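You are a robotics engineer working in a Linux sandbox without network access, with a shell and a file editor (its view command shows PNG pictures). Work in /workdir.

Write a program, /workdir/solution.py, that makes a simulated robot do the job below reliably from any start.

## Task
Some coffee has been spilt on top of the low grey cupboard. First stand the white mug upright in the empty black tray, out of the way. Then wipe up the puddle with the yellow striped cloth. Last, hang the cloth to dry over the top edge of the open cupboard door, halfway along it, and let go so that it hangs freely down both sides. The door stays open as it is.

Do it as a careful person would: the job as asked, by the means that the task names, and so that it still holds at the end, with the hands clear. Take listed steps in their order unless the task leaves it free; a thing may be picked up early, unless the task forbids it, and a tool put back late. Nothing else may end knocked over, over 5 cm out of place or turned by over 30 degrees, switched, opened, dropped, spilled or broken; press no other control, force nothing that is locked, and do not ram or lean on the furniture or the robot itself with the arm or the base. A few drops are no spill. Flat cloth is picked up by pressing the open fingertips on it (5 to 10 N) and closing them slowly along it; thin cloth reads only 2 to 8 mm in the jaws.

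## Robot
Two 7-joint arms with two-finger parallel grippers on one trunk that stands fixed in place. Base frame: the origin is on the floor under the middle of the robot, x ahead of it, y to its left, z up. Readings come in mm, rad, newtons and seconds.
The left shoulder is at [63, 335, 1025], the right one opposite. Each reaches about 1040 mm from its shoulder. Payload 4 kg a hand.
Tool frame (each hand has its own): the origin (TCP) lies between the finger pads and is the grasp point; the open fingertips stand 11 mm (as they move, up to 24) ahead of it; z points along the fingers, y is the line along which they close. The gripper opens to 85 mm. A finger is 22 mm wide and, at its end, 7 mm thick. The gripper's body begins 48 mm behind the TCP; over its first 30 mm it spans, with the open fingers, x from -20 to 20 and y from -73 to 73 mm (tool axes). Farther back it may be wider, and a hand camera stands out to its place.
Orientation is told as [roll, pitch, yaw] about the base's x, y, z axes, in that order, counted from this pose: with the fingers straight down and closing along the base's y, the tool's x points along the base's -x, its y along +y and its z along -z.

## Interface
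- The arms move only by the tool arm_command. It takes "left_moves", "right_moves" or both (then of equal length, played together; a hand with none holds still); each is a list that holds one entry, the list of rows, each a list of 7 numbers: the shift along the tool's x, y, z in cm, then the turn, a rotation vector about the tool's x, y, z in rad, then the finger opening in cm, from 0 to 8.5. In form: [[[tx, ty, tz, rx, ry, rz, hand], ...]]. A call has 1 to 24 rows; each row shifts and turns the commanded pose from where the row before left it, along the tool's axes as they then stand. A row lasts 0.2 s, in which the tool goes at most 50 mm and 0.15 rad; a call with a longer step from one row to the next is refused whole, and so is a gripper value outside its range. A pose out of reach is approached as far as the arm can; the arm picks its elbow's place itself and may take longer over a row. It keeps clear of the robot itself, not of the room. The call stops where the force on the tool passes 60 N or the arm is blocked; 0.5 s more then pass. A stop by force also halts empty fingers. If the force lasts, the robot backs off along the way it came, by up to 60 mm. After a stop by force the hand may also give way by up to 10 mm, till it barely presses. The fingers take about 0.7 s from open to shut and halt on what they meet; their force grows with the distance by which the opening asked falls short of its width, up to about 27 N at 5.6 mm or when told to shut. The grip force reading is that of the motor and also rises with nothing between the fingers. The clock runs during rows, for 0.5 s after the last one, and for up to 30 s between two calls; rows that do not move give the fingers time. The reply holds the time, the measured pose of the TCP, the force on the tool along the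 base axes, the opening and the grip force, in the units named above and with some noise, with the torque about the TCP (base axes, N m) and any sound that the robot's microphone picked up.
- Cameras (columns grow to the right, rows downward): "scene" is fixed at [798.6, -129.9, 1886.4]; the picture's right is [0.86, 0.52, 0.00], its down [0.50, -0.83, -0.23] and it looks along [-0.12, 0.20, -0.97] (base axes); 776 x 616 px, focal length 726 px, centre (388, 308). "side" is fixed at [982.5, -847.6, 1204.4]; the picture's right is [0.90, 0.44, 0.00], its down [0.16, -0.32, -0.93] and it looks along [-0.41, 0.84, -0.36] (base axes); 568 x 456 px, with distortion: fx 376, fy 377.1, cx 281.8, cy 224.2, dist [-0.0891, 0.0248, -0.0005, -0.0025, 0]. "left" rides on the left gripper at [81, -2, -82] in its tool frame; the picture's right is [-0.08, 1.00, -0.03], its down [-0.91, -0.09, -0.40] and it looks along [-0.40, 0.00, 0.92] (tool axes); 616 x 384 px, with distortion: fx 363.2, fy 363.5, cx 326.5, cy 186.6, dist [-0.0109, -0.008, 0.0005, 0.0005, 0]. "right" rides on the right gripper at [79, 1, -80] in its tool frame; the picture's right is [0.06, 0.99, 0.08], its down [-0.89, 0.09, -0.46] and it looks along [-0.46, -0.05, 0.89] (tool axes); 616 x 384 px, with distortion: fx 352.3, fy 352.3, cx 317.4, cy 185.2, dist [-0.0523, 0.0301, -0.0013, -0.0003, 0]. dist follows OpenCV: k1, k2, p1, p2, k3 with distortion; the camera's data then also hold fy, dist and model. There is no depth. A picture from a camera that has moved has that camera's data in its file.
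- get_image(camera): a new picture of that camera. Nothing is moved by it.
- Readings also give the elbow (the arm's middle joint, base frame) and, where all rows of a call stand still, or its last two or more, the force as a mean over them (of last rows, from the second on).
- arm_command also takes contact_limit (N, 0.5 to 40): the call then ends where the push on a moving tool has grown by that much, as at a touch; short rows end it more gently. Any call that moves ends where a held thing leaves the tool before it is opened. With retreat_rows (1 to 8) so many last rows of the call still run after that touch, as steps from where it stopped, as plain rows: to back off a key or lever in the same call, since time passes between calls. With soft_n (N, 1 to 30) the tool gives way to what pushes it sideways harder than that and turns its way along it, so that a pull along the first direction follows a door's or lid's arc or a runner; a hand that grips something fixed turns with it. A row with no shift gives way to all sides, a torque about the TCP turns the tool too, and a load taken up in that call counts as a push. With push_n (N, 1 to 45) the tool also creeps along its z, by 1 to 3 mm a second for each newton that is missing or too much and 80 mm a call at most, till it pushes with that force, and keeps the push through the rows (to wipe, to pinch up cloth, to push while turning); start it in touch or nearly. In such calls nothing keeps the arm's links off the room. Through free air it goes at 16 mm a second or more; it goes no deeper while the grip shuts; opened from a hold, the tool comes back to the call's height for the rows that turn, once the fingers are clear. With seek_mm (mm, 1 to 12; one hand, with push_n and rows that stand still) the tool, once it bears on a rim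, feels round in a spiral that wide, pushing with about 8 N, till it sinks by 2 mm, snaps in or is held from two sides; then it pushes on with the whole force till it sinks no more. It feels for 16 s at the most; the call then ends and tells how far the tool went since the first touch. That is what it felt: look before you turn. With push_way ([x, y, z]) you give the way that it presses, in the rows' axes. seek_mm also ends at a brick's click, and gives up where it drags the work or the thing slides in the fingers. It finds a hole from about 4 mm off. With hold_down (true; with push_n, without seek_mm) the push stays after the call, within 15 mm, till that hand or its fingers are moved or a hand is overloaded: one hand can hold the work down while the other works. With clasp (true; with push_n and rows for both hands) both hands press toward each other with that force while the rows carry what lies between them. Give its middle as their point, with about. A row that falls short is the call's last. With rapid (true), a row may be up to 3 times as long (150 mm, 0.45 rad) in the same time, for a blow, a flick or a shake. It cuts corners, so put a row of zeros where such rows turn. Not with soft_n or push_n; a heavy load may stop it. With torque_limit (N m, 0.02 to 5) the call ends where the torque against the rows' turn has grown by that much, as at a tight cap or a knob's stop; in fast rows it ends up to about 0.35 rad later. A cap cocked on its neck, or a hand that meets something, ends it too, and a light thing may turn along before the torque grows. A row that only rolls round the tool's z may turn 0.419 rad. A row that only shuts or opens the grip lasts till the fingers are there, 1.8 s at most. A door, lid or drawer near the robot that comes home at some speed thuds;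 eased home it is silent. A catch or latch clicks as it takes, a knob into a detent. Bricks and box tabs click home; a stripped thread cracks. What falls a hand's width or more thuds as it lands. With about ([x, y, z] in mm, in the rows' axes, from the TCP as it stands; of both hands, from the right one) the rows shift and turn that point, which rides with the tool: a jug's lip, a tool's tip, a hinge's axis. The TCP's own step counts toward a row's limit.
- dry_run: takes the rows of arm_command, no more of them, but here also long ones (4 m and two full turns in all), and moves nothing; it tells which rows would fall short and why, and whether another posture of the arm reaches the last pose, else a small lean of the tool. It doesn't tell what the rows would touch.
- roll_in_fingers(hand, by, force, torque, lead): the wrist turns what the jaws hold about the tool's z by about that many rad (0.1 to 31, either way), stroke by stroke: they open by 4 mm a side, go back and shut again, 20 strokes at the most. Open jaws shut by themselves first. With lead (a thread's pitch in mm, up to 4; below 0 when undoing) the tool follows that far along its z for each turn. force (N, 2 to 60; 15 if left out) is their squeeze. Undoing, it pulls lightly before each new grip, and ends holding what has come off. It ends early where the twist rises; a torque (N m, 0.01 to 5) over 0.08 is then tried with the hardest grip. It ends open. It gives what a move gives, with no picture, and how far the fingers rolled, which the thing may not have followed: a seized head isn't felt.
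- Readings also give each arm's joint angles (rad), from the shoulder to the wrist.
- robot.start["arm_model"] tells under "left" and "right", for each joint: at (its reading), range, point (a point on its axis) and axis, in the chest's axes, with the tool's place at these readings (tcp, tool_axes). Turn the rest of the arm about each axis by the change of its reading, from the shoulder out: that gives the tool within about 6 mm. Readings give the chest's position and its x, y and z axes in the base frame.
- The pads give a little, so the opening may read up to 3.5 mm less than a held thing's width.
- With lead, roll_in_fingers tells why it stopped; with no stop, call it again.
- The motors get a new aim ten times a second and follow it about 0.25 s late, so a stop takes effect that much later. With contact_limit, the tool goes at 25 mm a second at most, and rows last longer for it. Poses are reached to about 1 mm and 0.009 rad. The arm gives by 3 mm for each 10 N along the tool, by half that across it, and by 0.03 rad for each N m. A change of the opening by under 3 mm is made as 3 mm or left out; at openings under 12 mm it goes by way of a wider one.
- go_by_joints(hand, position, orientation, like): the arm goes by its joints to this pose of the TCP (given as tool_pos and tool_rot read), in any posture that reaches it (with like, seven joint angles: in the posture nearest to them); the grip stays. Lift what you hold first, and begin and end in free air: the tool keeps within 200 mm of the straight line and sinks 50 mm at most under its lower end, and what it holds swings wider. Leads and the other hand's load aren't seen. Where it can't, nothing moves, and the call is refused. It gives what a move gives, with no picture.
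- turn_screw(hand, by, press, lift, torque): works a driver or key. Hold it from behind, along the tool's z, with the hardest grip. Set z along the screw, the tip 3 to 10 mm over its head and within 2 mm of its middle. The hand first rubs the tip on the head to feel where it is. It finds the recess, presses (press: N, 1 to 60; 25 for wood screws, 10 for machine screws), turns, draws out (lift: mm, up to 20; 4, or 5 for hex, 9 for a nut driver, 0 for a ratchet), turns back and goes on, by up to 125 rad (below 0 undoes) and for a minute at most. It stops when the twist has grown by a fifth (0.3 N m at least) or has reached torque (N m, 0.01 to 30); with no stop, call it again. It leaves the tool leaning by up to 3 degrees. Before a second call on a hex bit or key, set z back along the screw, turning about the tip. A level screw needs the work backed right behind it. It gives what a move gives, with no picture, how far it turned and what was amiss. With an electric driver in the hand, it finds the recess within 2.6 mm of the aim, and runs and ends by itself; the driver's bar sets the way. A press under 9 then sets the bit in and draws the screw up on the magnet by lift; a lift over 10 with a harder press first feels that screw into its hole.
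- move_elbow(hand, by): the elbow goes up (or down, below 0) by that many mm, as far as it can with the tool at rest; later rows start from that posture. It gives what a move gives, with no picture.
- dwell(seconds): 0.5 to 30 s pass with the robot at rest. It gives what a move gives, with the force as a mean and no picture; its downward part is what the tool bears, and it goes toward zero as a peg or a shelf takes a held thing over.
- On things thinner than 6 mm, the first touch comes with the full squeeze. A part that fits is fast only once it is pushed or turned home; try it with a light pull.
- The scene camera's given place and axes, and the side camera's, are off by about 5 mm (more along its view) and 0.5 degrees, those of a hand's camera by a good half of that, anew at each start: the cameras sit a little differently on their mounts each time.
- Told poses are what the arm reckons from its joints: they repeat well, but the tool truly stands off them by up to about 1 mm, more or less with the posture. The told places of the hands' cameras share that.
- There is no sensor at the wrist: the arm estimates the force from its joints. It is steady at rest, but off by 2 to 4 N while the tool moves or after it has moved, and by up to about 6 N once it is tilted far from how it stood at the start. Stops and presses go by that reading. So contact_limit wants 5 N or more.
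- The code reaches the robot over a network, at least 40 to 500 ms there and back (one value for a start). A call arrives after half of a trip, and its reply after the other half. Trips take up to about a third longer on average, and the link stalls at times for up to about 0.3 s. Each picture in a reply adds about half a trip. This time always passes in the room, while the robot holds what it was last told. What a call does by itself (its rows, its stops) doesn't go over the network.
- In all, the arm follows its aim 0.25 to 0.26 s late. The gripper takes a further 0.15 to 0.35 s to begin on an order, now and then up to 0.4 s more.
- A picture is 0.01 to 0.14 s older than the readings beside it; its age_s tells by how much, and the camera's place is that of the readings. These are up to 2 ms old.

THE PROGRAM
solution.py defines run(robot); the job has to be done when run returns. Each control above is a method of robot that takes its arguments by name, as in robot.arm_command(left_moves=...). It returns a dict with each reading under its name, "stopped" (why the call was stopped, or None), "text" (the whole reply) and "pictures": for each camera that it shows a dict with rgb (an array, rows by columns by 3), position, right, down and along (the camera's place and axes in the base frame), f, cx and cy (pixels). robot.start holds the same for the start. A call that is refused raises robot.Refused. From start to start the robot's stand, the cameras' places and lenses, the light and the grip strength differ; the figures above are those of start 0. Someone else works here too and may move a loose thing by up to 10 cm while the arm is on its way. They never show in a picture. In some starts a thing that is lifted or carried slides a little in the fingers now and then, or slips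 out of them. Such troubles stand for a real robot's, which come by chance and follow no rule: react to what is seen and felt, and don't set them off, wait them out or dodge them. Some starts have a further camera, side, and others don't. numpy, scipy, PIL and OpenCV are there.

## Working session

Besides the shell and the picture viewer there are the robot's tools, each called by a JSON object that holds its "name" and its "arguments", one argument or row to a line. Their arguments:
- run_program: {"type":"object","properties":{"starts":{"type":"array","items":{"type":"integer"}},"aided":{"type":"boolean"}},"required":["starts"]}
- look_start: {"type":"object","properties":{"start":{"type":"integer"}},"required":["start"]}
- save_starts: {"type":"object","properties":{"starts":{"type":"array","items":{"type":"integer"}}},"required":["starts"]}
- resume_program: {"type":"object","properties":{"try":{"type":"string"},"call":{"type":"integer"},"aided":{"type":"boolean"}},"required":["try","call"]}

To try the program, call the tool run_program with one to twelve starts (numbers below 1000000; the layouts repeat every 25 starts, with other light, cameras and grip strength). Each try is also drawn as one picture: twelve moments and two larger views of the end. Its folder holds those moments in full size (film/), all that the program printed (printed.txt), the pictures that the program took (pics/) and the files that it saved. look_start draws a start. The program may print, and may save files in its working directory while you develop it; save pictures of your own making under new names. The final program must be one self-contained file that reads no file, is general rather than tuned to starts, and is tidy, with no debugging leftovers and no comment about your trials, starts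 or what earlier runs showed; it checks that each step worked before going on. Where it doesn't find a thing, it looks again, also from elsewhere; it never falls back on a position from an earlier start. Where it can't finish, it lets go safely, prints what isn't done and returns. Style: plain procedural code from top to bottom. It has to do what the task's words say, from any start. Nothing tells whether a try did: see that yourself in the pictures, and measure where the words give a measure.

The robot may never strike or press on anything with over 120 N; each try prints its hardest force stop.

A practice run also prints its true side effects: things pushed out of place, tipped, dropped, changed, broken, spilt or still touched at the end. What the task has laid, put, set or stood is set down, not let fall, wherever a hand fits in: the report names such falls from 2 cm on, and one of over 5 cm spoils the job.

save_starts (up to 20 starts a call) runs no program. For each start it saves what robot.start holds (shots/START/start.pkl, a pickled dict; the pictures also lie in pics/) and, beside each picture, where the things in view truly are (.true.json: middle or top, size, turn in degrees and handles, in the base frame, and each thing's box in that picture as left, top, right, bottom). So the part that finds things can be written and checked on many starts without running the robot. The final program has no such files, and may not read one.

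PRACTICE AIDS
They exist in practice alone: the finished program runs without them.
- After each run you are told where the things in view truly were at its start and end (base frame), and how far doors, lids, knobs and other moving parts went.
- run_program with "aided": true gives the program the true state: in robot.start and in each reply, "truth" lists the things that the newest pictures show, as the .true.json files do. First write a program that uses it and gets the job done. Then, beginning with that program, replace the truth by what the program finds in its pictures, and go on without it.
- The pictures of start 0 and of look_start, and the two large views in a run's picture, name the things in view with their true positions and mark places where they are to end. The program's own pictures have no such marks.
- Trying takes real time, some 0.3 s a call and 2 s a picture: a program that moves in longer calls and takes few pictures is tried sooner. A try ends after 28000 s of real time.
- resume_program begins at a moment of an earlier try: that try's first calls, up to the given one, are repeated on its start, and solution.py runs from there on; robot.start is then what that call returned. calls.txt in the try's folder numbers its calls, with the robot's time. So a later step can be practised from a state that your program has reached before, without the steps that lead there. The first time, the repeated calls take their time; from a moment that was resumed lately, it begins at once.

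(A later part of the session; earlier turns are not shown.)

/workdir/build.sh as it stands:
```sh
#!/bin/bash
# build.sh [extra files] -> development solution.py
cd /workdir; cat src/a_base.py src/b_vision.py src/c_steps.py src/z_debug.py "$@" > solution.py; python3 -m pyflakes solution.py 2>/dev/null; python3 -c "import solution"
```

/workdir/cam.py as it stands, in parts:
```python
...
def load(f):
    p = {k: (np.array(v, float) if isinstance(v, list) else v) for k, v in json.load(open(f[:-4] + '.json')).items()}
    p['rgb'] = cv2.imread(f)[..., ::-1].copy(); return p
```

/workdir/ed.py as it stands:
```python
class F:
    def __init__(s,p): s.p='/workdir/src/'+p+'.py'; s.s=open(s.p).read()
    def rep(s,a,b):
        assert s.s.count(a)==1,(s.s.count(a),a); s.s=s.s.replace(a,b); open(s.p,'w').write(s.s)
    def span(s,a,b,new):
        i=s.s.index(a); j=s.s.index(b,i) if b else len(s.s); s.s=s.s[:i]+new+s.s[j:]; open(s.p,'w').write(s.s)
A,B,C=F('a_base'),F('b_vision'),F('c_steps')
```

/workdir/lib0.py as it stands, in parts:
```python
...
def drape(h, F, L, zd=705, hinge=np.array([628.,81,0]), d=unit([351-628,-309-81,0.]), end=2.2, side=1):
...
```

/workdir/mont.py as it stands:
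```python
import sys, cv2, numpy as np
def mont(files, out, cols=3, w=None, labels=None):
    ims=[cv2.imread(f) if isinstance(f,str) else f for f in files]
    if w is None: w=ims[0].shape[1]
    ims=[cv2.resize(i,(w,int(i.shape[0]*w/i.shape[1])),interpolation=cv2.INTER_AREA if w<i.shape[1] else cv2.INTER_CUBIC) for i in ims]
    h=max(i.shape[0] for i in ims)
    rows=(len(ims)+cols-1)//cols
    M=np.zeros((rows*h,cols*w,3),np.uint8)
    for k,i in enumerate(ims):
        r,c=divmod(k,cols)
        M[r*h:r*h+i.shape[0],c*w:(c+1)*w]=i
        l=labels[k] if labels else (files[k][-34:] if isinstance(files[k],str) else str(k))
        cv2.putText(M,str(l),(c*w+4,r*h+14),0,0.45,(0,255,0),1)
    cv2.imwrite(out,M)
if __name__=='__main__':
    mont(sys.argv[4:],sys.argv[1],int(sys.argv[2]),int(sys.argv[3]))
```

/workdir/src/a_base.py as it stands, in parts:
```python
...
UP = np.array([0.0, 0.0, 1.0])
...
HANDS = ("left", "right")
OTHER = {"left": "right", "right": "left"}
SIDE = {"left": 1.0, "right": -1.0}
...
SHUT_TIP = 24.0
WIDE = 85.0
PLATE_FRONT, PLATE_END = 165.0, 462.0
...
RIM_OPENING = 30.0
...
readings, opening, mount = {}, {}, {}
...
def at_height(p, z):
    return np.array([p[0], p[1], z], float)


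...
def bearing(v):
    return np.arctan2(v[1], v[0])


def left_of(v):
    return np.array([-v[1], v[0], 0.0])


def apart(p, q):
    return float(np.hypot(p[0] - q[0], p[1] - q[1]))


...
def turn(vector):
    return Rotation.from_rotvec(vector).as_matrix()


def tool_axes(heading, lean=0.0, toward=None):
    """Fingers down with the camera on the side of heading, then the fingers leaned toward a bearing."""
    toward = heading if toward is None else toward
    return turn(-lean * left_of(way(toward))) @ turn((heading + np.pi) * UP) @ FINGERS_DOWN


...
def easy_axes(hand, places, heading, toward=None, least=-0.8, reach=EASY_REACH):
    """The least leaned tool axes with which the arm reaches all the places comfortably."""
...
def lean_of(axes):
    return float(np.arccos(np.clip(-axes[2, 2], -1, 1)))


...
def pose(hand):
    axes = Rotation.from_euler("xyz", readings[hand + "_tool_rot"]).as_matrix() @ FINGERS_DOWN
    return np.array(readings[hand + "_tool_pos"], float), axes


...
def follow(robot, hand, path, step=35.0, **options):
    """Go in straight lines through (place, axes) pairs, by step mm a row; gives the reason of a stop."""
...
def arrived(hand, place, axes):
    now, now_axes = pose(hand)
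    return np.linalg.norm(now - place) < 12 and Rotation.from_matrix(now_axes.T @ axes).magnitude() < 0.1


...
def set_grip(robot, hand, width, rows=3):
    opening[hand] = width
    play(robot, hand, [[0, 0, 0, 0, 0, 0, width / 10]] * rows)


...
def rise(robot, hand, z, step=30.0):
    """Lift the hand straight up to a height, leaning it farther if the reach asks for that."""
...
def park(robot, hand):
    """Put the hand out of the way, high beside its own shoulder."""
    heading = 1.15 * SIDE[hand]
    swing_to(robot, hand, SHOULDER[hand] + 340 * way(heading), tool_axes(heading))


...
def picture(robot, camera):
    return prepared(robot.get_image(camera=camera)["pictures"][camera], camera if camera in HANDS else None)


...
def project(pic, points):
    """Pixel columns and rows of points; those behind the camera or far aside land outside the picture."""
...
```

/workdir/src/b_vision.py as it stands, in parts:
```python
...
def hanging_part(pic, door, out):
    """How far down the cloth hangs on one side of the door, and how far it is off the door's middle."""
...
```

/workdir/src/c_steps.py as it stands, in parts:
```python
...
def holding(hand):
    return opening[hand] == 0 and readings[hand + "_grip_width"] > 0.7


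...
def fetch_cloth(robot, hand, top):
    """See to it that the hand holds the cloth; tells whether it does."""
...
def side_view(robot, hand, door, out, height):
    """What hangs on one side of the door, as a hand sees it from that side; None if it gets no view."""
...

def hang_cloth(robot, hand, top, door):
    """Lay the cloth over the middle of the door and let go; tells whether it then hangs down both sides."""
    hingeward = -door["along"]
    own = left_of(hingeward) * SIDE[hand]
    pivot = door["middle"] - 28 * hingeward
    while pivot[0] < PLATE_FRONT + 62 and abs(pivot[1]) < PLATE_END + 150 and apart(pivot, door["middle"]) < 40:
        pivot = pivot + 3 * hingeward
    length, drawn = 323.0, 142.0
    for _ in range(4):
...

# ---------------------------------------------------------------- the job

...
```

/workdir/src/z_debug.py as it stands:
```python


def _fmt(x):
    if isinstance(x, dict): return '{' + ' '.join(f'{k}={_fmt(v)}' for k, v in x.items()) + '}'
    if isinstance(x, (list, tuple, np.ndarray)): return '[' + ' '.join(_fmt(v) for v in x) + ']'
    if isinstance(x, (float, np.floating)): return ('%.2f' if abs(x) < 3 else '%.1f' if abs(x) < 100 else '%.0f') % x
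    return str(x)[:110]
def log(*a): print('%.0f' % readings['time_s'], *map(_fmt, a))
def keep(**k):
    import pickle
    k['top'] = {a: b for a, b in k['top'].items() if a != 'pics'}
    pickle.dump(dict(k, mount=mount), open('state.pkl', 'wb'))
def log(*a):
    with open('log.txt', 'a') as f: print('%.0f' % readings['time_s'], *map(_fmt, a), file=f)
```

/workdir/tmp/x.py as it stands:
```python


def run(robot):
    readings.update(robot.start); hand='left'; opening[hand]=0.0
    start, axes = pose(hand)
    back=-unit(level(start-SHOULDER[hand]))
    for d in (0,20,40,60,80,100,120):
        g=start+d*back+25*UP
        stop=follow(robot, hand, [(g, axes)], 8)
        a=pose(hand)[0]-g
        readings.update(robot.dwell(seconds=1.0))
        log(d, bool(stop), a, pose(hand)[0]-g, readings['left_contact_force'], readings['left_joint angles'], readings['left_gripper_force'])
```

```bash
cd /workdir && cat > brief.sh <<'E'
#!/bin/bash
for d in /workdir/runs/$1_start*; do echo ${d##*_} $(grep -v -e ' tray .*mug \[' -e 'hover \[' -e 'cloth hand' -e 'wiped None' -e 'moved? 0 0' -e 'rim felt' -e 'mug grip' $d/log.txt | cut -d' ' -f2- | sed 's/carried //; s/False//; s/; the commanded.*//; s/door True.*length=/L/; s/side view \([a-z]*\) [0-9.]* \[[^]]*\]/sv/; s/draped None lean/dr/; s/pinched lean/pi/' | tr '\n' '|'); done
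E
chmod +x brief.sh; ./brief.sh 019
```

```text
start10 0 6.5|set down 6.3|L504}|pi 0.00 dz -8.1 1.60 89.9|stain [4.0 5.9]|stain [0.00 0.00]|dr 0.00 1.60 89.8|sv [165 -13.1]|sv [213 6.2]|parts [[213 6.2] [156 -10.7]]|
start25 hover None|0 8.0|set down 4.1|L510}|pi 0.28 dz -10.4 2.40 8.8|stain [None 92.2]|stain [None 0.00]|dr 0.12 2.40 9.3|sv [168 5.3]|sv [210 12.0]|parts [[210 12.0] [168 4.9]]|
start26 0 5.9|set down 6.5|L510}|pi 0.00 dz -7.1 1.90 58.5|stain [36.9 11.1]|stain [0.00 0.00]|dr 0.02 1.90 59.0|sv [153 -4.6]|sv [177 -7.1]|parts [[177 -7.1] [150 -1.81]]|
start29 0 8.1|set down 7.6|L512}|pi 0.00 dz -9.6 2.10 82.0|stain [None 28.8]|stain [0.00 0.00]|dr 0.34 2.10 81.4|sv [159 -36.0]|sv [207 -11.4]|parts [[207 -11.4] [159 -36.2]]|
start32 0 6.7|set down 4.3|L514}|pi 0.00 dz -7.8 2.30 13.8|stain [None None]|stain [1.77 3.3]|dr 0.10 2.30 13.7|sv [165 10.0]|sv [198 8.1]|parts [[198 8.1] [165 9.6]]|
start36 0 6.8|set down 4.1|L514}|pi 0.00 dz -8.0 2.00 92.8|stain [189 None]|stain [0.00 0.00]|dr 0.00 2.00 92.5|sv [153 7.7]|sv [243 -4.5]|parts [[243 -4.5] [144 11.7]]|
start37 0 8.5|set down 4.3|L526}|pi 0.00 dz -13.6 2.30 16.9|stain [112 68.6]|stain [0.00 0.00]|dr 0.32 2.30 17.1|sv [147 -30.9]|sv [177 -11.3]|parts [[177 -11.3] [141 -30.3]]|
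start38 0 True 8.1|set down 0.20|0 9.7|set down 4.2|L514}|pi 0.32 dz -14.4 2.10 70.9|stain [7.3 4.6]|stain [0.00 0.00]|dr 0.20 2.10 70.8|sv [201 11.2]|sv [177 3.2]|parts [[177 3.2] [201 11.2]]|
start39 0 7.5|set down 3.6|L514}|pi 0.00 dz -2.15 2.10 68.3|stain [30.2 45.7]|stain [0.00 0.00]|dr 0.34 2.10 68.8|sv [186 -57.2]|sv [195 -46.8]|parts [[195 -46.8] [186 -56.4]]|
start4 0 8.1|set down 3.9|L518}|pi 0.00 dz -1.95 1.90 54.7|stain [0.00 0.00]|stain [0.00 0.00]|dr 0.32 1.90 53.5|sv [183 26.7]|sv [0.00 0.00]|parts [[0.00 0.00] [0.00 0.00]]|
```

```bash
cd /workdir && R=runs/019_start; f(){ ls $R$1/pics/*.png | grep -v /000_; }; python3 mont.py tmp/m.png 4 500 $(f 4 | tail -8) $(ls ${R}4/film/*.png | tail -3) $(f 25 | sed -n 4p); head -14 ${R}38/log.txt; head -6 ${R}25/log.txt; tail -14 ${R}4/calls.txt
```

```text
21 tray [896 399 779] mug [[993 173 829] 35.1]
29 hover [-1.04 0.40 -0.24]
30 hover [0.39 -0.36 -0.40]
36 rim felt -3.1 826 lean 0.77
43 mug grip 8.1 [-0.66 0.06 -0.38]
46 carried 0 True 8.1
56 set down 0.20
68 tray [899 395 779] mug [[990 175 826] 35.4]
75 hover [-1.08 0.81 -0.21]
76 hover [0.79 0.70 -0.81]
82 rim felt -6.6 819 lean 0.77
97 tray [899 394 779] mug [[990 172 826] 35.4]
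104 hover [-1.61 0.57 -0.28]
105 hover [0.88 0.36 -0.65]
24 tray [894 361 765] mug [[988 137 822] 38.9]
32 hover [1.15 1.22 0.08]
34 hover None
46 tray [891 360 765] mug [[930 176 822] 38.9]
55 hover [0.48 0.44 0.05]
56 hover [1.99 0.38 -1.15]
66 182.4 s arm_command
67 186.4 s arm_command
68 190.3 s arm_command
69 196.4 s go_by_joints
70 196.5 s get_image
71 198.9 s arm_command
72 201.1 s arm_command
73 203.6 s arm_command
74 205.4 s arm_command
75 211.1 s go_by_joints
76 211.2 s get_image
77 211.3 s get_image
78 217.7 s go_by_joints
79 219.7 s go_by_joints
```

View /workdir/tmp/m.png

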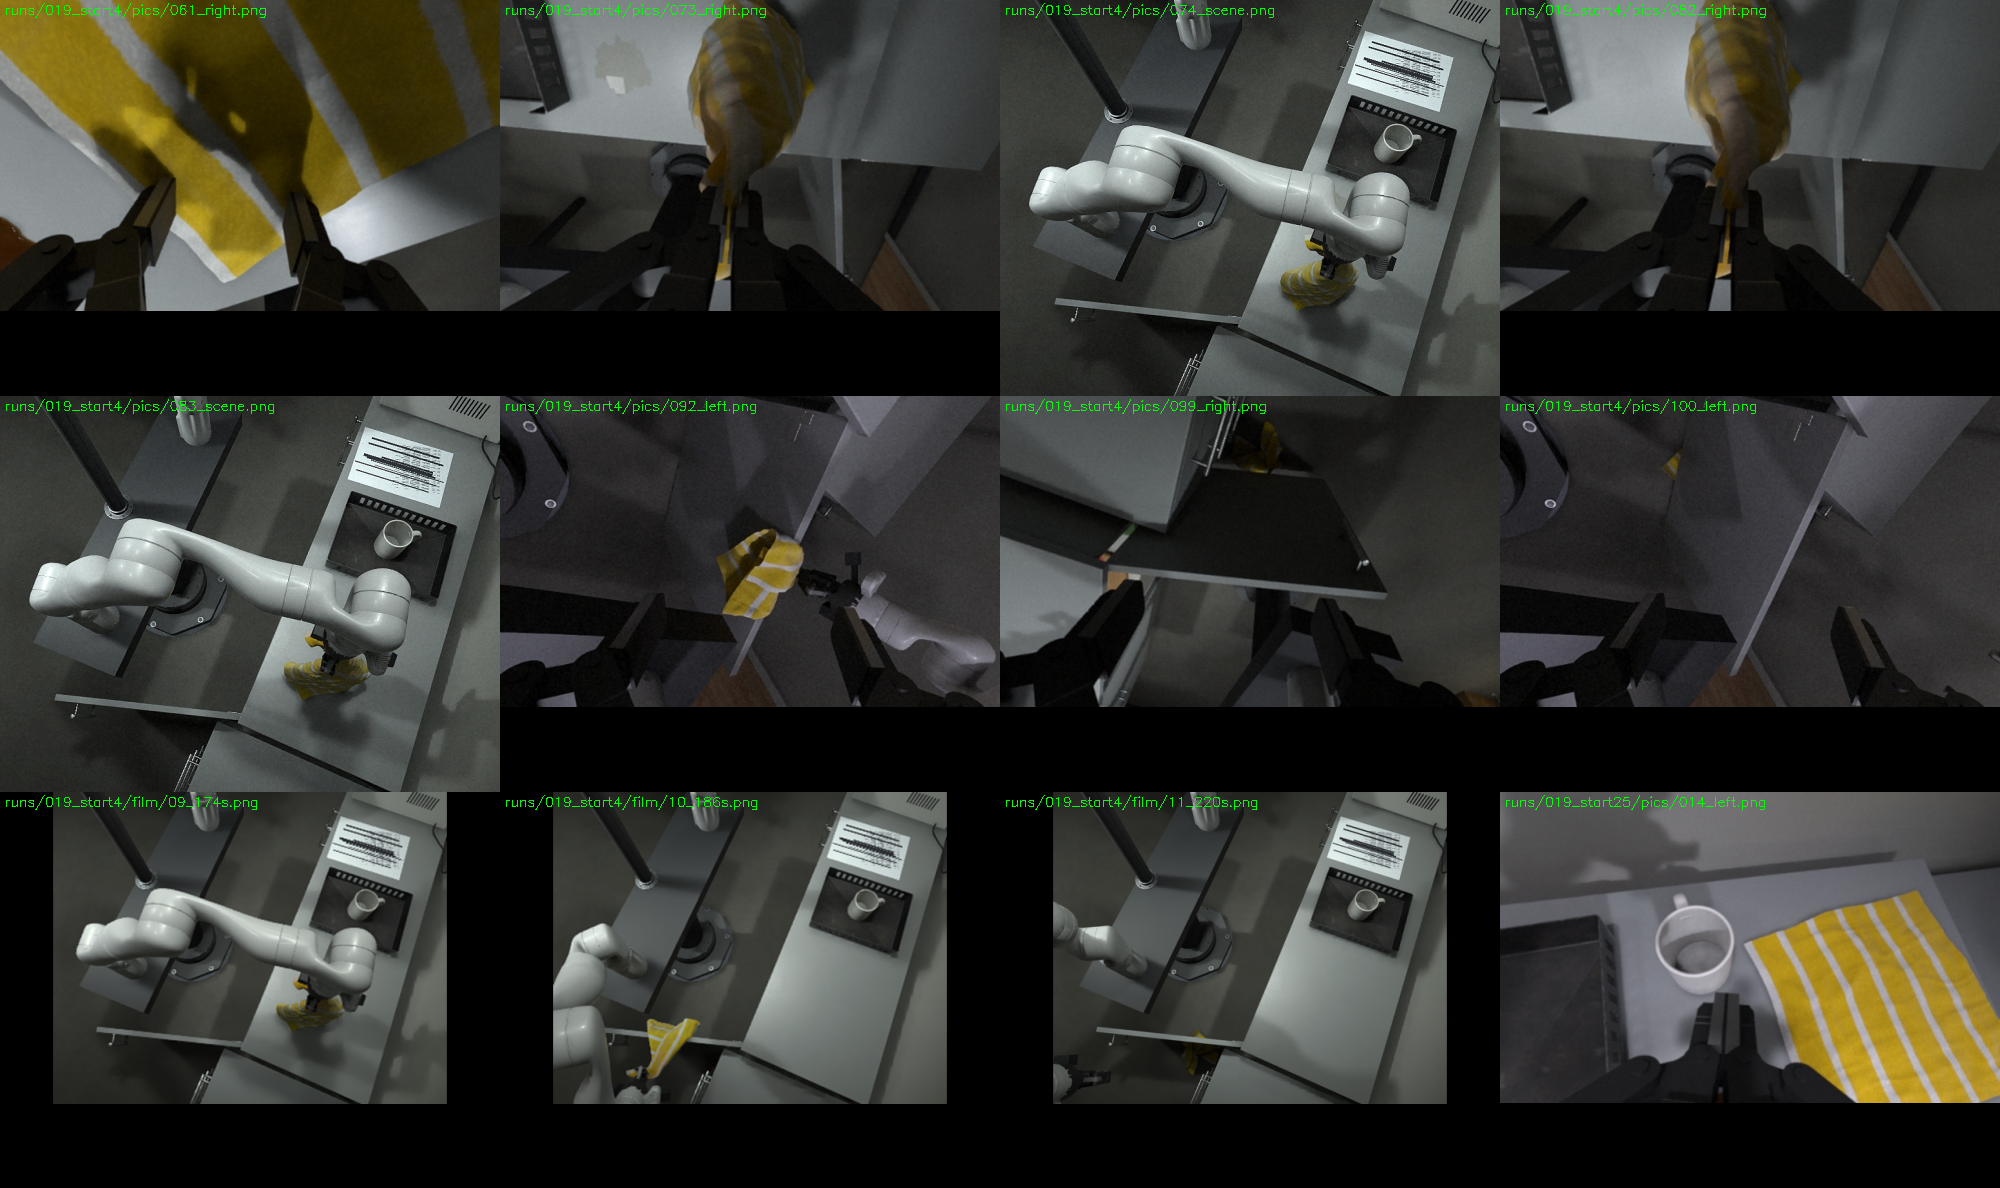

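```bash
cd /workdir && cat > mkres.py <<'E'
# mkres.py RUNDIR body.py -> tmp/x.py with the saved state embedded
import sys,pickle,base64
b=base64.b64encode(open(f'/workdir/runs/{sys.argv[1]}/state.pkl','rb').read()).decode()
open('/workdir/tmp/x.py','w').write(f'''

import pickle, base64
ST = pickle.loads(base64.b64decode("{b}"))
def restore(robot):
    readings.update(robot.start); mount.update(ST['mount'])
    for h in HANDS:
        w = readings[h + '_grip_width']; opening[h] = 0.0 if w < 15 else min(round(w), 85.0)
def true(robot, name, cam='scene'):
    r = robot.get_image(camera=cam); t = r['truth']; t = t['things'] if isinstance(t, dict) else t
    return next((k for k in t if k['name'] == name), None)
def rep(robot, tag, cam='scene'):
    door, hand = ST['door'], ST['hand']; B = np.array([door['along'], left_of(-door['along']) * SIDE[hand], UP]); m = door['middle']
    t = true(robot, 'dish cloth', cam)
    print(tag, 'tcp', np.round(B @ (pose(hand)[0] - m)).astype(int).tolist(), t and ('mid', np.round(B @ (t['centre'] - m)).astype(int).tolist(), np.round((np.array(t['own_corners']) - m) @ B.T).astype(int).tolist(), 'top', round(t['top_z'] - m[2])))
'''+open(sys.argv[2]).read())
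E
cat > tmp/b.py <<'E'
def run(robot):
    restore(robot); door, hand = ST['door'], ST['hand']; own = left_of(-door['along']) * SIDE[hand]; axes = pose(hand)[1]
    def shot(t): rep(robot, t); picture(robot, 'side'); picture(robot, hand)
    shot('held')
    set_grip(robot, hand, 45.0, 6); shot('open')
    place = pose(hand)[0] + 45 * own
    follow(robot, hand, [(place + 25 * UP, axes)], 15); shot('out')
    rise(robot, hand, door["middle"][2] + 240); shot('up')
E
python3 mkres.py 019_start4 tmp/b.py; ./build.sh tmp/x.py
```

```text
(no output)
```

{"name": "resume_program", "arguments": {
  "try": "019_start4",
  "call": 70,
  "aided": true
}}

```text
start 4: the program ran to its end; ended at 206 s after 15 calls; force stops 0; side effects: dish cloth on the floor; picture: runs/020_start4/film.png
truly, at the start (base frame, mm): mug middle [850.0, -59.0, 775.0], turned 8.0 degrees; tray top [748.0, 169.0, 729.0], turned -90.0 degrees; dish cloth middle [736.0, -291.0, 725.0], its own corners [[559.0, -157.0, 726.0], [601.0, -457.0, 726.0], [903.0, -420.0, 726.0], [861.0, -121.0, 726.0]], 100% lying open; letter tray middle [748.0, 169.0, 755.0], turned -90.0 degrees; smeared printout middle [711.0, 471.0, 725.0], its own corners [[560.0, 572.0, 725.0], [565.0, 362.0, 725.0], [862.0, 369.0, 725.0], [857.0, 579.0, 725.0]], 100% lying open
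truly, at the end (base frame, mm): mug middle [762.0, 188.0, 778.0], turned 29.0 degrees; dish cloth middle [281.0, -561.0, 14.0], its own corners [[220.0, -561.0, -2.0], [320.0, -692.0, -3.0], [250.0, -455.0, 43.0], [405.0, -598.0, -4.0]], 30% lying open
truly, parts that move: right low cupboard door turns from 0 (shut) to 108 (open) degrees: 107.2 at the start, 107.2 to 107.2 on the way, 107.2 at the end; top drawer unit drawer slides from 0 (shut) to 455 (open) mm: 0 at the start, 0 to 0 on the way, 0 at the end
held tcp [26, 117, -67] ('mid', [2, 14, -34], [[83, 100, -76], [-46, -61, -6], [43, -52, -139], [8, -53, -25]], 'top', 15)
open tcp [26, 117, -67] ('mid', [0, 49, -683], [[59, 32, -699], [-2, 185, -700], [-2, -60, -649], [-109, 118, -701]], 'top', -632)
out tcp [26, 162, -42] ('mid', [0, 49, -683], [[59, 32, -699], [-2, 185, -700], [2, -62, -654], [-109, 118, -701]], 'top', -634)
up tcp [25, 163, 240] ('mid', [0, 49, -683], [[59, 32, -699], [-2, 185, -700], [2, -62, -654], [-109, 118, -701]], 'top', -634)
```

```bash
cd /workdir && cat > crop.py <<'E'
# crop.py RUN STATE_RUN N cols: last N pictures, fixed cameras cropped about the door
from dev import *
import pickle
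st=pickle.load(open(f'runs/{sys.argv[2]}/state.pkl','rb')); ims=[];labs=[]
for f in [f for f in sorted(glob.glob(f'runs/{sys.argv[1]}/pics/*.png')) if '/000_' not in f][-int(sys.argv[3]):]:
    p=cam.load(f); im=(255*(p['rgb'][...,::-1]/255.)**.65).astype(np.uint8)
    if 'scene' in f or 'side' in f:
        m=st['door']['middle']-40*UP; c=project(p,m); r=230*p['f']/((m-p['position'])@p['along'])
        im=cv2.getRectSubPix(im,(int(2.6*r),int(2*r)),(float(c[0]),float(c[1])))
    ims.append(im); labs.append(f.split('/')[-1])
mont(ims,'tmp/m.png',int(sys.argv[4]),330,labs)
E
python3 crop.py 020_start4 019_start4 12 6
```

```text
(no output)
```

View /workdir/tmp/m.png

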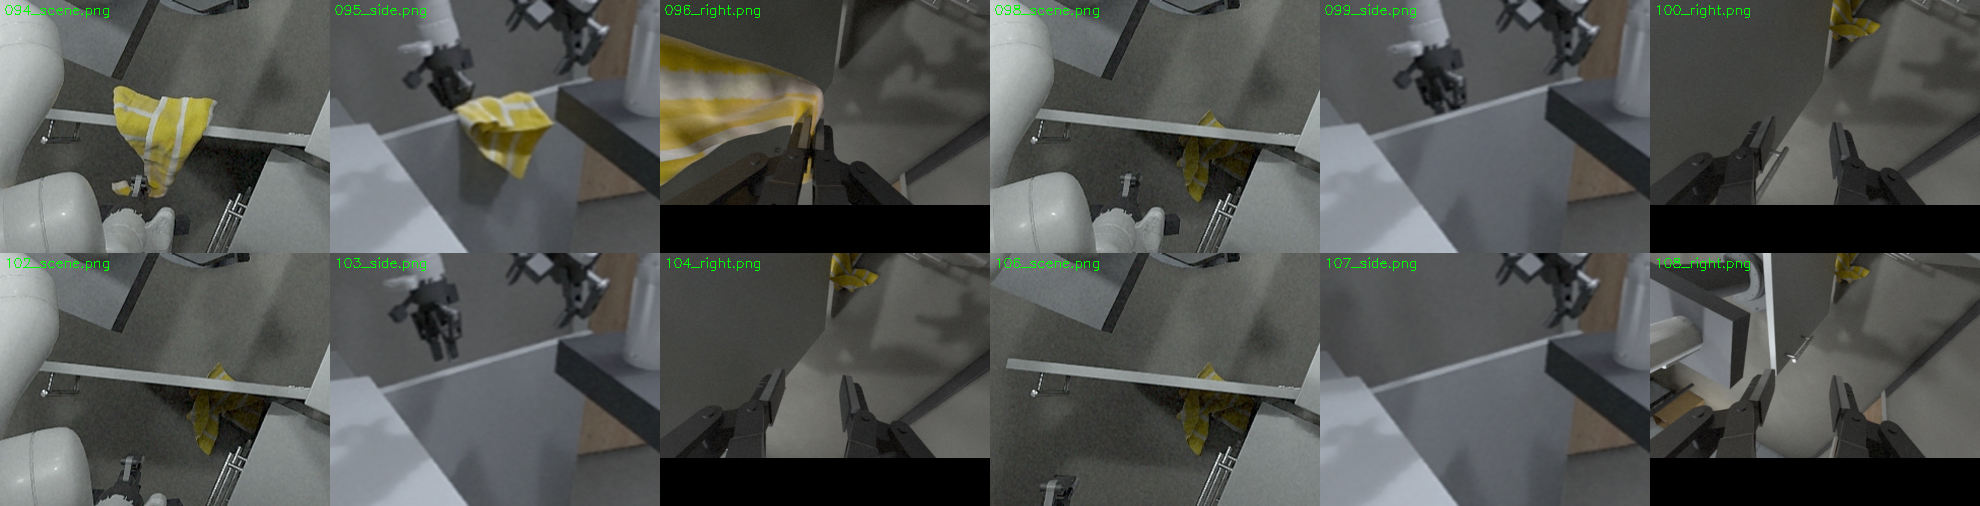

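```bash
cd /workdir && sed -n 60,66p runs/019_start4/calls.txt; python3 - <<'E'
from ed import *
C.span('def hang_cloth','# ---------------------------------------------------------------- the job','''def drape(robot, hand, door, own, length, drawn):
    """Lower the held cloth beyond the door, then draw so much of it over the edge; tells whether that went well."""
    hingeward = -door["along"]
    # The cloth hangs on the camera's side of the fingers, and it has to keep off the robot's plate.
    pivot = door["middle"] - 28 * hingeward
    while pivot[0] < PLATE_FRONT + 58 and abs(pivot[1]) < PLATE_END + 150 and apart(pivot, door["middle"]) < 40:
        pivot = pivot + 3 * hingeward
    high = pivot - 85 * own + (length + 45) * UP
    angles = np.linspace(0, np.pi - np.arcsin(min(62 / drawn, 1.0)), 12)
    tips = [pivot + (drawn - 4 * angle) * (np.cos(angle) * UP + np.sin(angle) * own) for angle in angles]
    tips[-1] = tips[-1] + (62 - (tips[-1] - pivot) @ own) * own
    high_axes = easy_axes(hand, [high + SHUT_TIP * UP], bearing(hingeward))
    first_axes = easy_axes(hand, [tips[0] - 85 * own + SHUT_TIP * UP], bearing(hingeward))
    last_axes = tool_axes(bearing(hingeward), 0.5, bearing(-own))
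    spin = Rotation.from_matrix(last_axes @ first_axes.T).as_rotvec()
    path = [(high, high_axes), (tips[0] - 85 * own, first_axes)]
    path += [(tip, turn(min(angle / 1.7, 1.0) * spin) @ first_axes) for tip, angle in zip(tips, angles)]
    path = [(tip - SHUT_TIP * axes[:, 2], axes) for tip, axes in path]
    rise(robot, hand, high[2] + SHUT_TIP)
    stop = not holding(hand) or follow(robot, hand, path[:2], 28) or follow(robot, hand, path[2:], 18)
    log("draped", stop, "lean", lean_of(first_axes), readings[hand + "_grip_width"])
    return not stop and holding(hand) and arrived(hand, *path[-1])


def let_hang(robot, hand, door, own):
    """Open the fingers and draw them away from the hanging cloth."""
    set_grip(robot, hand, RIM_OPENING, 6)
    place, axes = pose(hand)
    follow(robot, hand, [(place + 45 * own + 45 * UP, axes), (place + 85 * own + 130 * UP, axes)], 12)
    clear = at_height(place + 85 * own, door["middle"][2] + 240)
    follow(robot, hand, [(clear, easy_axes(hand, [clear], bearing(-door["along"])))])
    set_grip(robot, hand, WIDE)


def hang_cloth(robot, hand, top, door):
    """Lay the cloth over the middle of the door and let go; tells whether it then hangs down both sides."""
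    own = left_of(-door["along"]) * SIDE[hand]
    length = 323.0
    for _ in range(4):
        if not fetch_cloth(robot, hand, top):
            return False
        drawn = 0.38 * length
        if not drape(robot, hand, door, own, length, drawn):
            continue
        tail = side_view(robot, OTHER[hand], door, -own, 190)
        if tail is None or 0.9 * drawn < tail[0] < 2.2 * drawn:
            break
        length = tail[0] + drawn + 16 if tail[0] else 0.75 * length
        park(robot, OTHER[hand])
    else:
        return False
    let_hang(robot, hand, door, own)
    parts = [side_view(robot, hand, door, own, 260), hanging_part(picture(robot, OTHER[hand]), door, -own)]
    log("parts", parts)
    return all(part is not None and part[0] > 60 and abs(part[1]) < 0.15 * door["length"] for part in parts)


''')
E
cat > tmp/b.py <<'E'
def run(robot):
    restore(robot); door, hand = ST['door'], ST['hand']; own = left_of(-door['along']) * SIDE[hand]
    def shot(t): rep(robot, t); picture(robot, 'side'); picture(robot, hand)
    print(drape(robot, hand, door, own, 323., DRAWN)); shot('held')
    set_grip(robot, hand, RIM_OPENING, 6); shot('open')
    let_hang(robot, hand, door, own); robot.dwell(seconds=4); rep(robot, 'end')
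E
python3 mkres.py 019_start4 tmp/b.py; echo "DRAWN=142." > tmp/p.py; ./build.sh tmp/x.py tmp/p.py
```

```text
60 169.3 s arm_command
61 173.8 s arm_command
62 173.9 s get_image
63 174.1 s get_image
64 175.2 s arm_command
65 179.1 s arm_command
66 182.4 s arm_command
```

```bash
cd /workdir && cat src/a_base.py && cat build.sh && cat ed.py mkres.py
```

```text
"""Stand the mug in the tray, wipe up the coffee, and hang the cloth over the open door.

Lengths are in mm and angles in rad, in the robot's base frame.
"""
import cv2
import numpy as np
from scipy import ndimage, optimize
from scipy.spatial import KDTree
from scipy.spatial.transform import Rotation

UP = np.array([0.0, 0.0, 1.0])
FINGERS_DOWN = np.diag([-1.0, 1.0, -1.0])
HANDS = ("left", "right")
OTHER = {"left": "right", "right": "left"}
SIDE = {"left": 1.0, "right": -1.0}

# The robot's own measures.
SHOULDER = {"left": np.array([60.0, 330.0, 1025.0]), "right": np.array([60.0, -330.0, 1025.0])}
UPPER_ARM, FOREARM, WRIST_TO_TCP = 421.0, 314.0, 310.0
EASY_REACH, FULL_REACH = 690.0, 722.0
SHUT_TIP = 24.0
WIDE = 85.0
PLATE_FRONT, PLATE_END = 165.0, 462.0

# How the mug and the cloth are taken.
RIM_OPENING = 30.0
PINCH_OPENING, PINCH_INSET, PRESS = 56.0, 53.0, 8.0

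# The newest readings, the opening last asked of each hand, and each hand camera's seat on its tool.
readings, opening, mount = {}, {}, {}


# ---------------------------------------------------------------- geometry

def unit(v):
    return np.asarray(v, float) / np.linalg.norm(v)


def level(v):
    return np.array([v[0], v[1], 0.0])


def at_height(p, z):
    return np.array([p[0], p[1], z], float)


def way(angle):
    return np.array([np.cos(angle), np.sin(angle), 0.0])


def bearing(v):
    return np.arctan2(v[1], v[0])


def left_of(v):
    return np.array([-v[1], v[0], 0.0])


def apart(p, q):
    return float(np.hypot(p[0] - q[0], p[1] - q[1]))


def wrapped(angle):
    return (angle + np.pi) % (2 * np.pi) - np.pi


def turn(vector):
    return Rotation.from_rotvec(vector).as_matrix()


def tool_axes(heading, lean=0.0, toward=None):
    """Fingers down with the camera on the side of heading, then the fingers leaned toward a bearing."""
    toward = heading if toward is None else toward
    return turn(-lean * left_of(way(toward))) @ turn((heading + np.pi) * UP) @ FINGERS_DOWN


def tip_lead(width):
    """How far the fingertips stand ahead of the TCP at an opening."""
    return SHUT_TIP - 13.0 * (width / WIDE) ** 2.6


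def posture(hand, place, axes, reach=EASY_REACH):
    """Joint angles of the elbow-up posture at a pose, and by how far (in rad) it is from comfortable."""
    wrist = place - WRIST_TO_TCP * axes[:, 2] - SHOULDER[hand]
    far, out = np.linalg.norm(wrist), np.hypot(wrist[0], wrist[1])
    span = np.clip(far, 150.0, UPPER_ARM + FOREARM - 1)
    elbow = np.arccos((span ** 2 - UPPER_ARM ** 2 - FOREARM ** 2) / (2 * UPPER_ARM * FOREARM))
    pitch = np.arctan2(out, wrist[2]) - np.arctan2(FOREARM * np.sin(elbow), UPPER_ARM + FOREARM * np.cos(elbow))
    rest = (turn(bearing(wrist) * UP) @ turn([0, pitch + elbow, 0])).T @ axes @ turn(np.pi * UP)
    swing, bend = np.arctan2(rest[1, 2], rest[0, 2]), np.arccos(np.clip(rest[2, 2], -1, 1))
    roll = np.arctan2(rest[2, 1], -rest[2, 0])
    sign = SIDE[hand]
    joints = [-sign * bearing(wrist), pitch, 0.0, elbow, sign * swing, bend, sign * roll]
    excess = [(far - reach) / 100, (230 - out) / 100, elbow - 2.3, abs(joints[0]) - 1.9,
              abs(swing) - 1.7, bend - 1.85, 0.25 - bend, abs(roll) - 2.5]
    return [float(q) for q in joints], sum(max(0.0, e) for e in excess)


def easy_axes(hand, places, heading, toward=None, least=-0.8, reach=EASY_REACH):
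    """The least leaned tool axes with which the arm reaches all the places comfortably."""
    if toward is None:
        toward = bearing(np.mean(places, axis=0) - SHOULDER[hand])

    def effort(lean):
        axes = tool_axes(heading, lean, toward)
        return 10 * max(posture(hand, place, axes, reach)[1] for place in places) + abs(lean)

    return tool_axes(heading, min(np.arange(least, 1.1, 0.02), key=effort), toward)


def lean_of(axes):
    return float(np.arccos(np.clip(-axes[2, 2], -1, 1)))


# ---------------------------------------------------------------- moving

def pose(hand):
    axes = Rotation.from_euler("xyz", readings[hand + "_tool_rot"]).as_matrix() @ FINGERS_DOWN
    return np.array(readings[hand + "_tool_pos"], float), axes


def play(robot, hand, rows, **options):
    """Play rows in as many calls as they need; gives the reason of a stop, or None."""
    for part in np.array_split(np.array(rows, float), (len(rows) + 23) // 24):
        readings.update(robot.arm_command(**{hand + "_moves": [part.tolist()]}, **options))
        if readings["stopped"]:
            log("STOP", readings["stopped"]) if "as much as was asked" not in readings["stopped"] else 0
            return readings["stopped"]
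    return None


def follow(robot, hand, path, step=35.0, **options):
    """Go in straight lines through (place, axes) pairs, by step mm a row; gives the reason of a stop."""
    place, axes = pose(hand)
    rows = []
    for goal, goal_axes in path:
        spin = Rotation.from_matrix(axes.T @ goal_axes).as_rotvec()
        count = int(max(np.linalg.norm(goal - place) / step, np.linalg.norm(spin) / 0.1)) + 1
        for _ in range(count):
            rows.append([*(axes.T @ (goal - place) / count / 10), *(spin / count), opening[hand] / 10])
            axes = axes @ turn(spin / count)
        place = goal
    return play(robot, hand, rows, **options)


def arrived(hand, place, axes):
    now, now_axes = pose(hand)
    return np.linalg.norm(now - place) < 12 and Rotation.from_matrix(now_axes.T @ axes).magnitude() < 0.1


def swing_to(robot, hand, place, axes):
    """Go through free air into the elbow-up posture at a pose; tells whether the hand got there."""
    if arrived(hand, place, axes):
        return True
    orientation = Rotation.from_matrix(axes @ FINGERS_DOWN).as_euler("xyz")
    try:
        readings.update(robot.go_by_joints(hand=hand, position=place.tolist(), orientation=orientation.tolist(),
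                                           like=posture(hand, place, axes)[0]))
    except robot.Refused as why:
        log("REFUSED", hand, place, str(why)[:110], str(why)[110:220])
        follow(robot, hand, [(place, axes)])
    return arrived(hand, place, axes)


def set_grip(robot, hand, width, rows=3):
    opening[hand] = width
    play(robot, hand, [[0, 0, 0, 0, 0, 0, width / 10]] * rows)


def touch_down(robot, hand, lowest, step=3.0):
    """Lower the hand gently, to a height at the most; tells whether it met something."""
    place, axes = pose(hand)
    return follow(robot, hand, [(at_height(place, lowest), axes)], step, contact_limit=6) is not None


def rise(robot, hand, z, step=30.0):
    """Lift the hand straight up to a height, leaning it farther if the reach asks for that."""
    place, axes = pose(hand)
    if place[2] < z - 5:
        goal = at_height(place, z)
        if np.linalg.norm(goal - WRIST_TO_TCP * axes[:, 2] - SHOULDER[hand]) > EASY_REACH + 15:
            axes = easy_axes(hand, [goal], bearing(left_of(axes[:, 1])))
        follow(robot, hand, [(goal, axes)], step)


def park(robot, hand):
    """Put the hand out of the way, high beside its own shoulder."""
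    heading = 1.15 * SIDE[hand]
    swing_to(robot, hand, SHOULDER[hand] + 340 * way(heading), tool_axes(heading))


# ---------------------------------------------------------------- cameras

def prepared(pic, hand=None):
    """Add to a picture its brightness, its yellow and brown pixels and those that the own fingers hide."""
    rgb = pic["rgb"].astype(np.float32)
    soft = cv2.GaussianBlur(rgb, (0, 0), 0.8) + 3
    greyish = soft[(soft.min(2) > 0.6 * soft.max(2)) & (soft.max(2) > 50) & (soft.max(2) < 250)]
    if len(greyish) > 500:
        soft /= np.median(greyish / greyish[:, 1:2], axis=0)
    red, green, blue = soft[..., 0], soft[..., 1], soft[..., 2]
    tint = (red - blue) / red
    hue = (green - blue) / np.maximum(red - blue, 1)
    hidden = np.zeros(red.shape, np.uint8)
    if hand is not None:
        place, axes = pose(hand)
        half = readings[hand + "_grip_width"] / 2
        outline = [(half - 2, tip_lead(2 * half) + 3), (half + 11, tip_lead(2 * half) + 3),
                   (half + 24, -22), (75, -55), (max(half - 22, -2), -55)]
        for sign in (-1, 1):
            finger = np.array([(x, sign * y, z) for y, z in outline for x in (-14, 14)])
            pixels = np.stack(project(pic, place + finger @ axes.T), -1)
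            cv2.fillConvexPoly(hidden, cv2.convexHull(pixels.astype(np.int32)), 1)
    return dict(pic, light=np.log(rgb.mean(2) + 12), tint=tint, hidden=hidden,
                yellow=(tint > 0.3) & (red - blue > 14) & (hue > 0.55) & (hue < 1.15),
                brown=(tint > 0.4) & (red - blue > 14) & (hue > 0.1) & (hue < 0.69))


def picture(robot, camera):
    return prepared(robot.get_image(camera=camera)["pictures"][camera], camera if camera in HANDS else None)


def viewing_pose(hand, eye, target, facing, slack=320):
    """(effort, place, axes) of a pose whose camera, on the side of facing, looks from near eye at target."""
    seat, sight = mount[hand]
    inward = unit(level(SHOULDER[hand] - eye))
    choices = []
    for shift in range(-min(slack, 120), slack + 1, 40):
        spot = eye + shift * inward
        gaze = unit(target - spot)
        for twist in np.arange(-0.8, 0.81, 0.2):
            upright = tool_axes(facing + twist)
            lean = np.arccos(np.clip(upright @ sight @ gaze, -1, 1))
            axes = turn(lean * unit(np.cross(upright @ sight, gaze) + 1e-9)) @ upright
            place = spot - axes @ seat
            joints, strain = posture(hand, place, axes)
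            effort = 10 * strain + abs(shift) / 100 + 0.3 * abs(joints[6]) + lean ** 2 + 2.5 * twist ** 2
            choices.append((effort, place, axes))
    return min(choices, key=lambda choice: choice[0])


def look(robot, hand, views, facings):
    """A picture for each (eye, target) pair, all taken with the easiest of the facings."""
    plans = [[viewing_pose(hand, eye, target, facing) for eye, target in views] for facing in facings]
    pics = []
    for _, place, axes in min(plans, key=lambda plan: sum(view[0] for view in plan)):
        swing_to(robot, hand, place, axes)
        pics.append(picture(robot, hand))
    return pics


def project(pic, points):
    """Pixel columns and rows of points; those behind the camera or far aside land outside the picture."""
    rel = np.asarray(points, float) - pic["position"]
    depth = np.maximum(rel @ pic["along"], 1e-3)
    x, y = np.clip(rel @ pic["right"] / depth, -1.6, 1.6), np.clip(rel @ pic["down"] / depth, -1.6, 1.6)
    k1, k2, p1, p2, k3 = pic.get("dist", np.zeros(5))
    r2 = np.minimum(x * x + y * y, 1.8)
    gain = 1 + r2 * (k1 + r2 * (k2 + r2 * k3))
    col = (x * gain + 2 * p1 * x * y + p2 * (r2 + 2 * x * x)) * pic["f"] + pic["cx"]
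    row = (y * gain + p1 * (r2 + 2 * y * y) + 2 * p2 * x * y) * pic.get("fy", pic["f"]) + pic["cy"]
    return col, row


def grid(centre, along, half_length, half_width, cell):
    """Points of a level rectangle; columns run along the given way, rows to its left."""
    u = np.arange(-half_length, half_length + cell / 2, cell)
    v = np.arange(-half_width, half_width + cell / 2, cell)
    return centre + u[None, :, None] * along + v[:, None, None] * left_of(along)


def sample(pic, layer, points):
    """What a layer of the picture shows at a grid of points, and which of the points are in view."""
    image = pic[layer].astype(np.float32)
    col, row = (pixel.astype(np.float32) for pixel in project(pic, points))
    seen = (col > 1) & (col < image.shape[1] - 2) & (row > 1) & (row < image.shape[0] - 2)
    values = cv2.remap(image, col, row, cv2.INTER_LINEAR, borderMode=cv2.BORDER_REPLICATE)
    return values, seen & (cv2.remap(pic["hidden"], col, row, cv2.INTER_NEAREST) == 0)

#!/bin/bash
# build.sh [extra files] -> development solution.py
cd /workdir; cat src/a_base.py src/b_vision.py src/c_steps.py src/z_debug.py "$@" > solution.py; python3 -m pyflakes solution.py 2>/dev/null; python3 -c "import solution"
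class F:
    def __init__(s,p): s.p='/workdir/src/'+p+'.py'; s.s=open(s.p).read()
    def rep(s,a,b):
        assert s.s.count(a)==1,(s.s.count(a),a); s.s=s.s.replace(a,b); open(s.p,'w').write(s.s)
    def span(s,a,b,new):
        i=s.s.index(a); j=s.s.index(b,i) if b else len(s.s); s.s=s.s[:i]+new+s.s[j:]; open(s.p,'w').write(s.s)
A,B,C=F('a_base'),F('b_vision'),F('c_steps')
# mkres.py RUNDIR body.py -> tmp/x.py with the saved state embedded
import sys,pickle,base64
b=base64.b64encode(open(f'/workdir/runs/{sys.argv[1]}/state.pkl','rb').read()).decode()
open('/workdir/tmp/x.py','w').write(f'''

import pickle, base64
ST = pickle.loads(base64.b64decode("{b}"))
def restore(robot):
    readings.update(robot.start); mount.update(ST['mount'])
    for h in HANDS:
        w = readings[h + '_grip_width']; opening[h] = 0.0 if w < 15 else min(round(w), 85.0)
def true(robot, name, cam='scene'):
    r = robot.get_image(camera=cam); t = r['truth']; t = t['things'] if isinstance(t, dict) else t
    return next((k for k in t if k['name'] == name), None)
def rep(robot, tag, cam='scene'):
    door, hand = ST['door'], ST['hand']; B = np.array([door['along'], left_of(-door['along']) * SIDE[hand], UP]); m = door['middle']
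    t = true(robot, 'dish cloth', cam)
    print(tag, 'tcp', np.round(B @ (pose(hand)[0] - m)).astype(int).tolist(), t and ('mid', np.round(B @ (t['centre'] - m)).astype(int).tolist(), np.round((np.array(t['own_corners']) - m) @ B.T).astype(int).tolist(), 'top', round(t['top_z'] - m[2])))
'''+open(sys.argv[2]).read())
```

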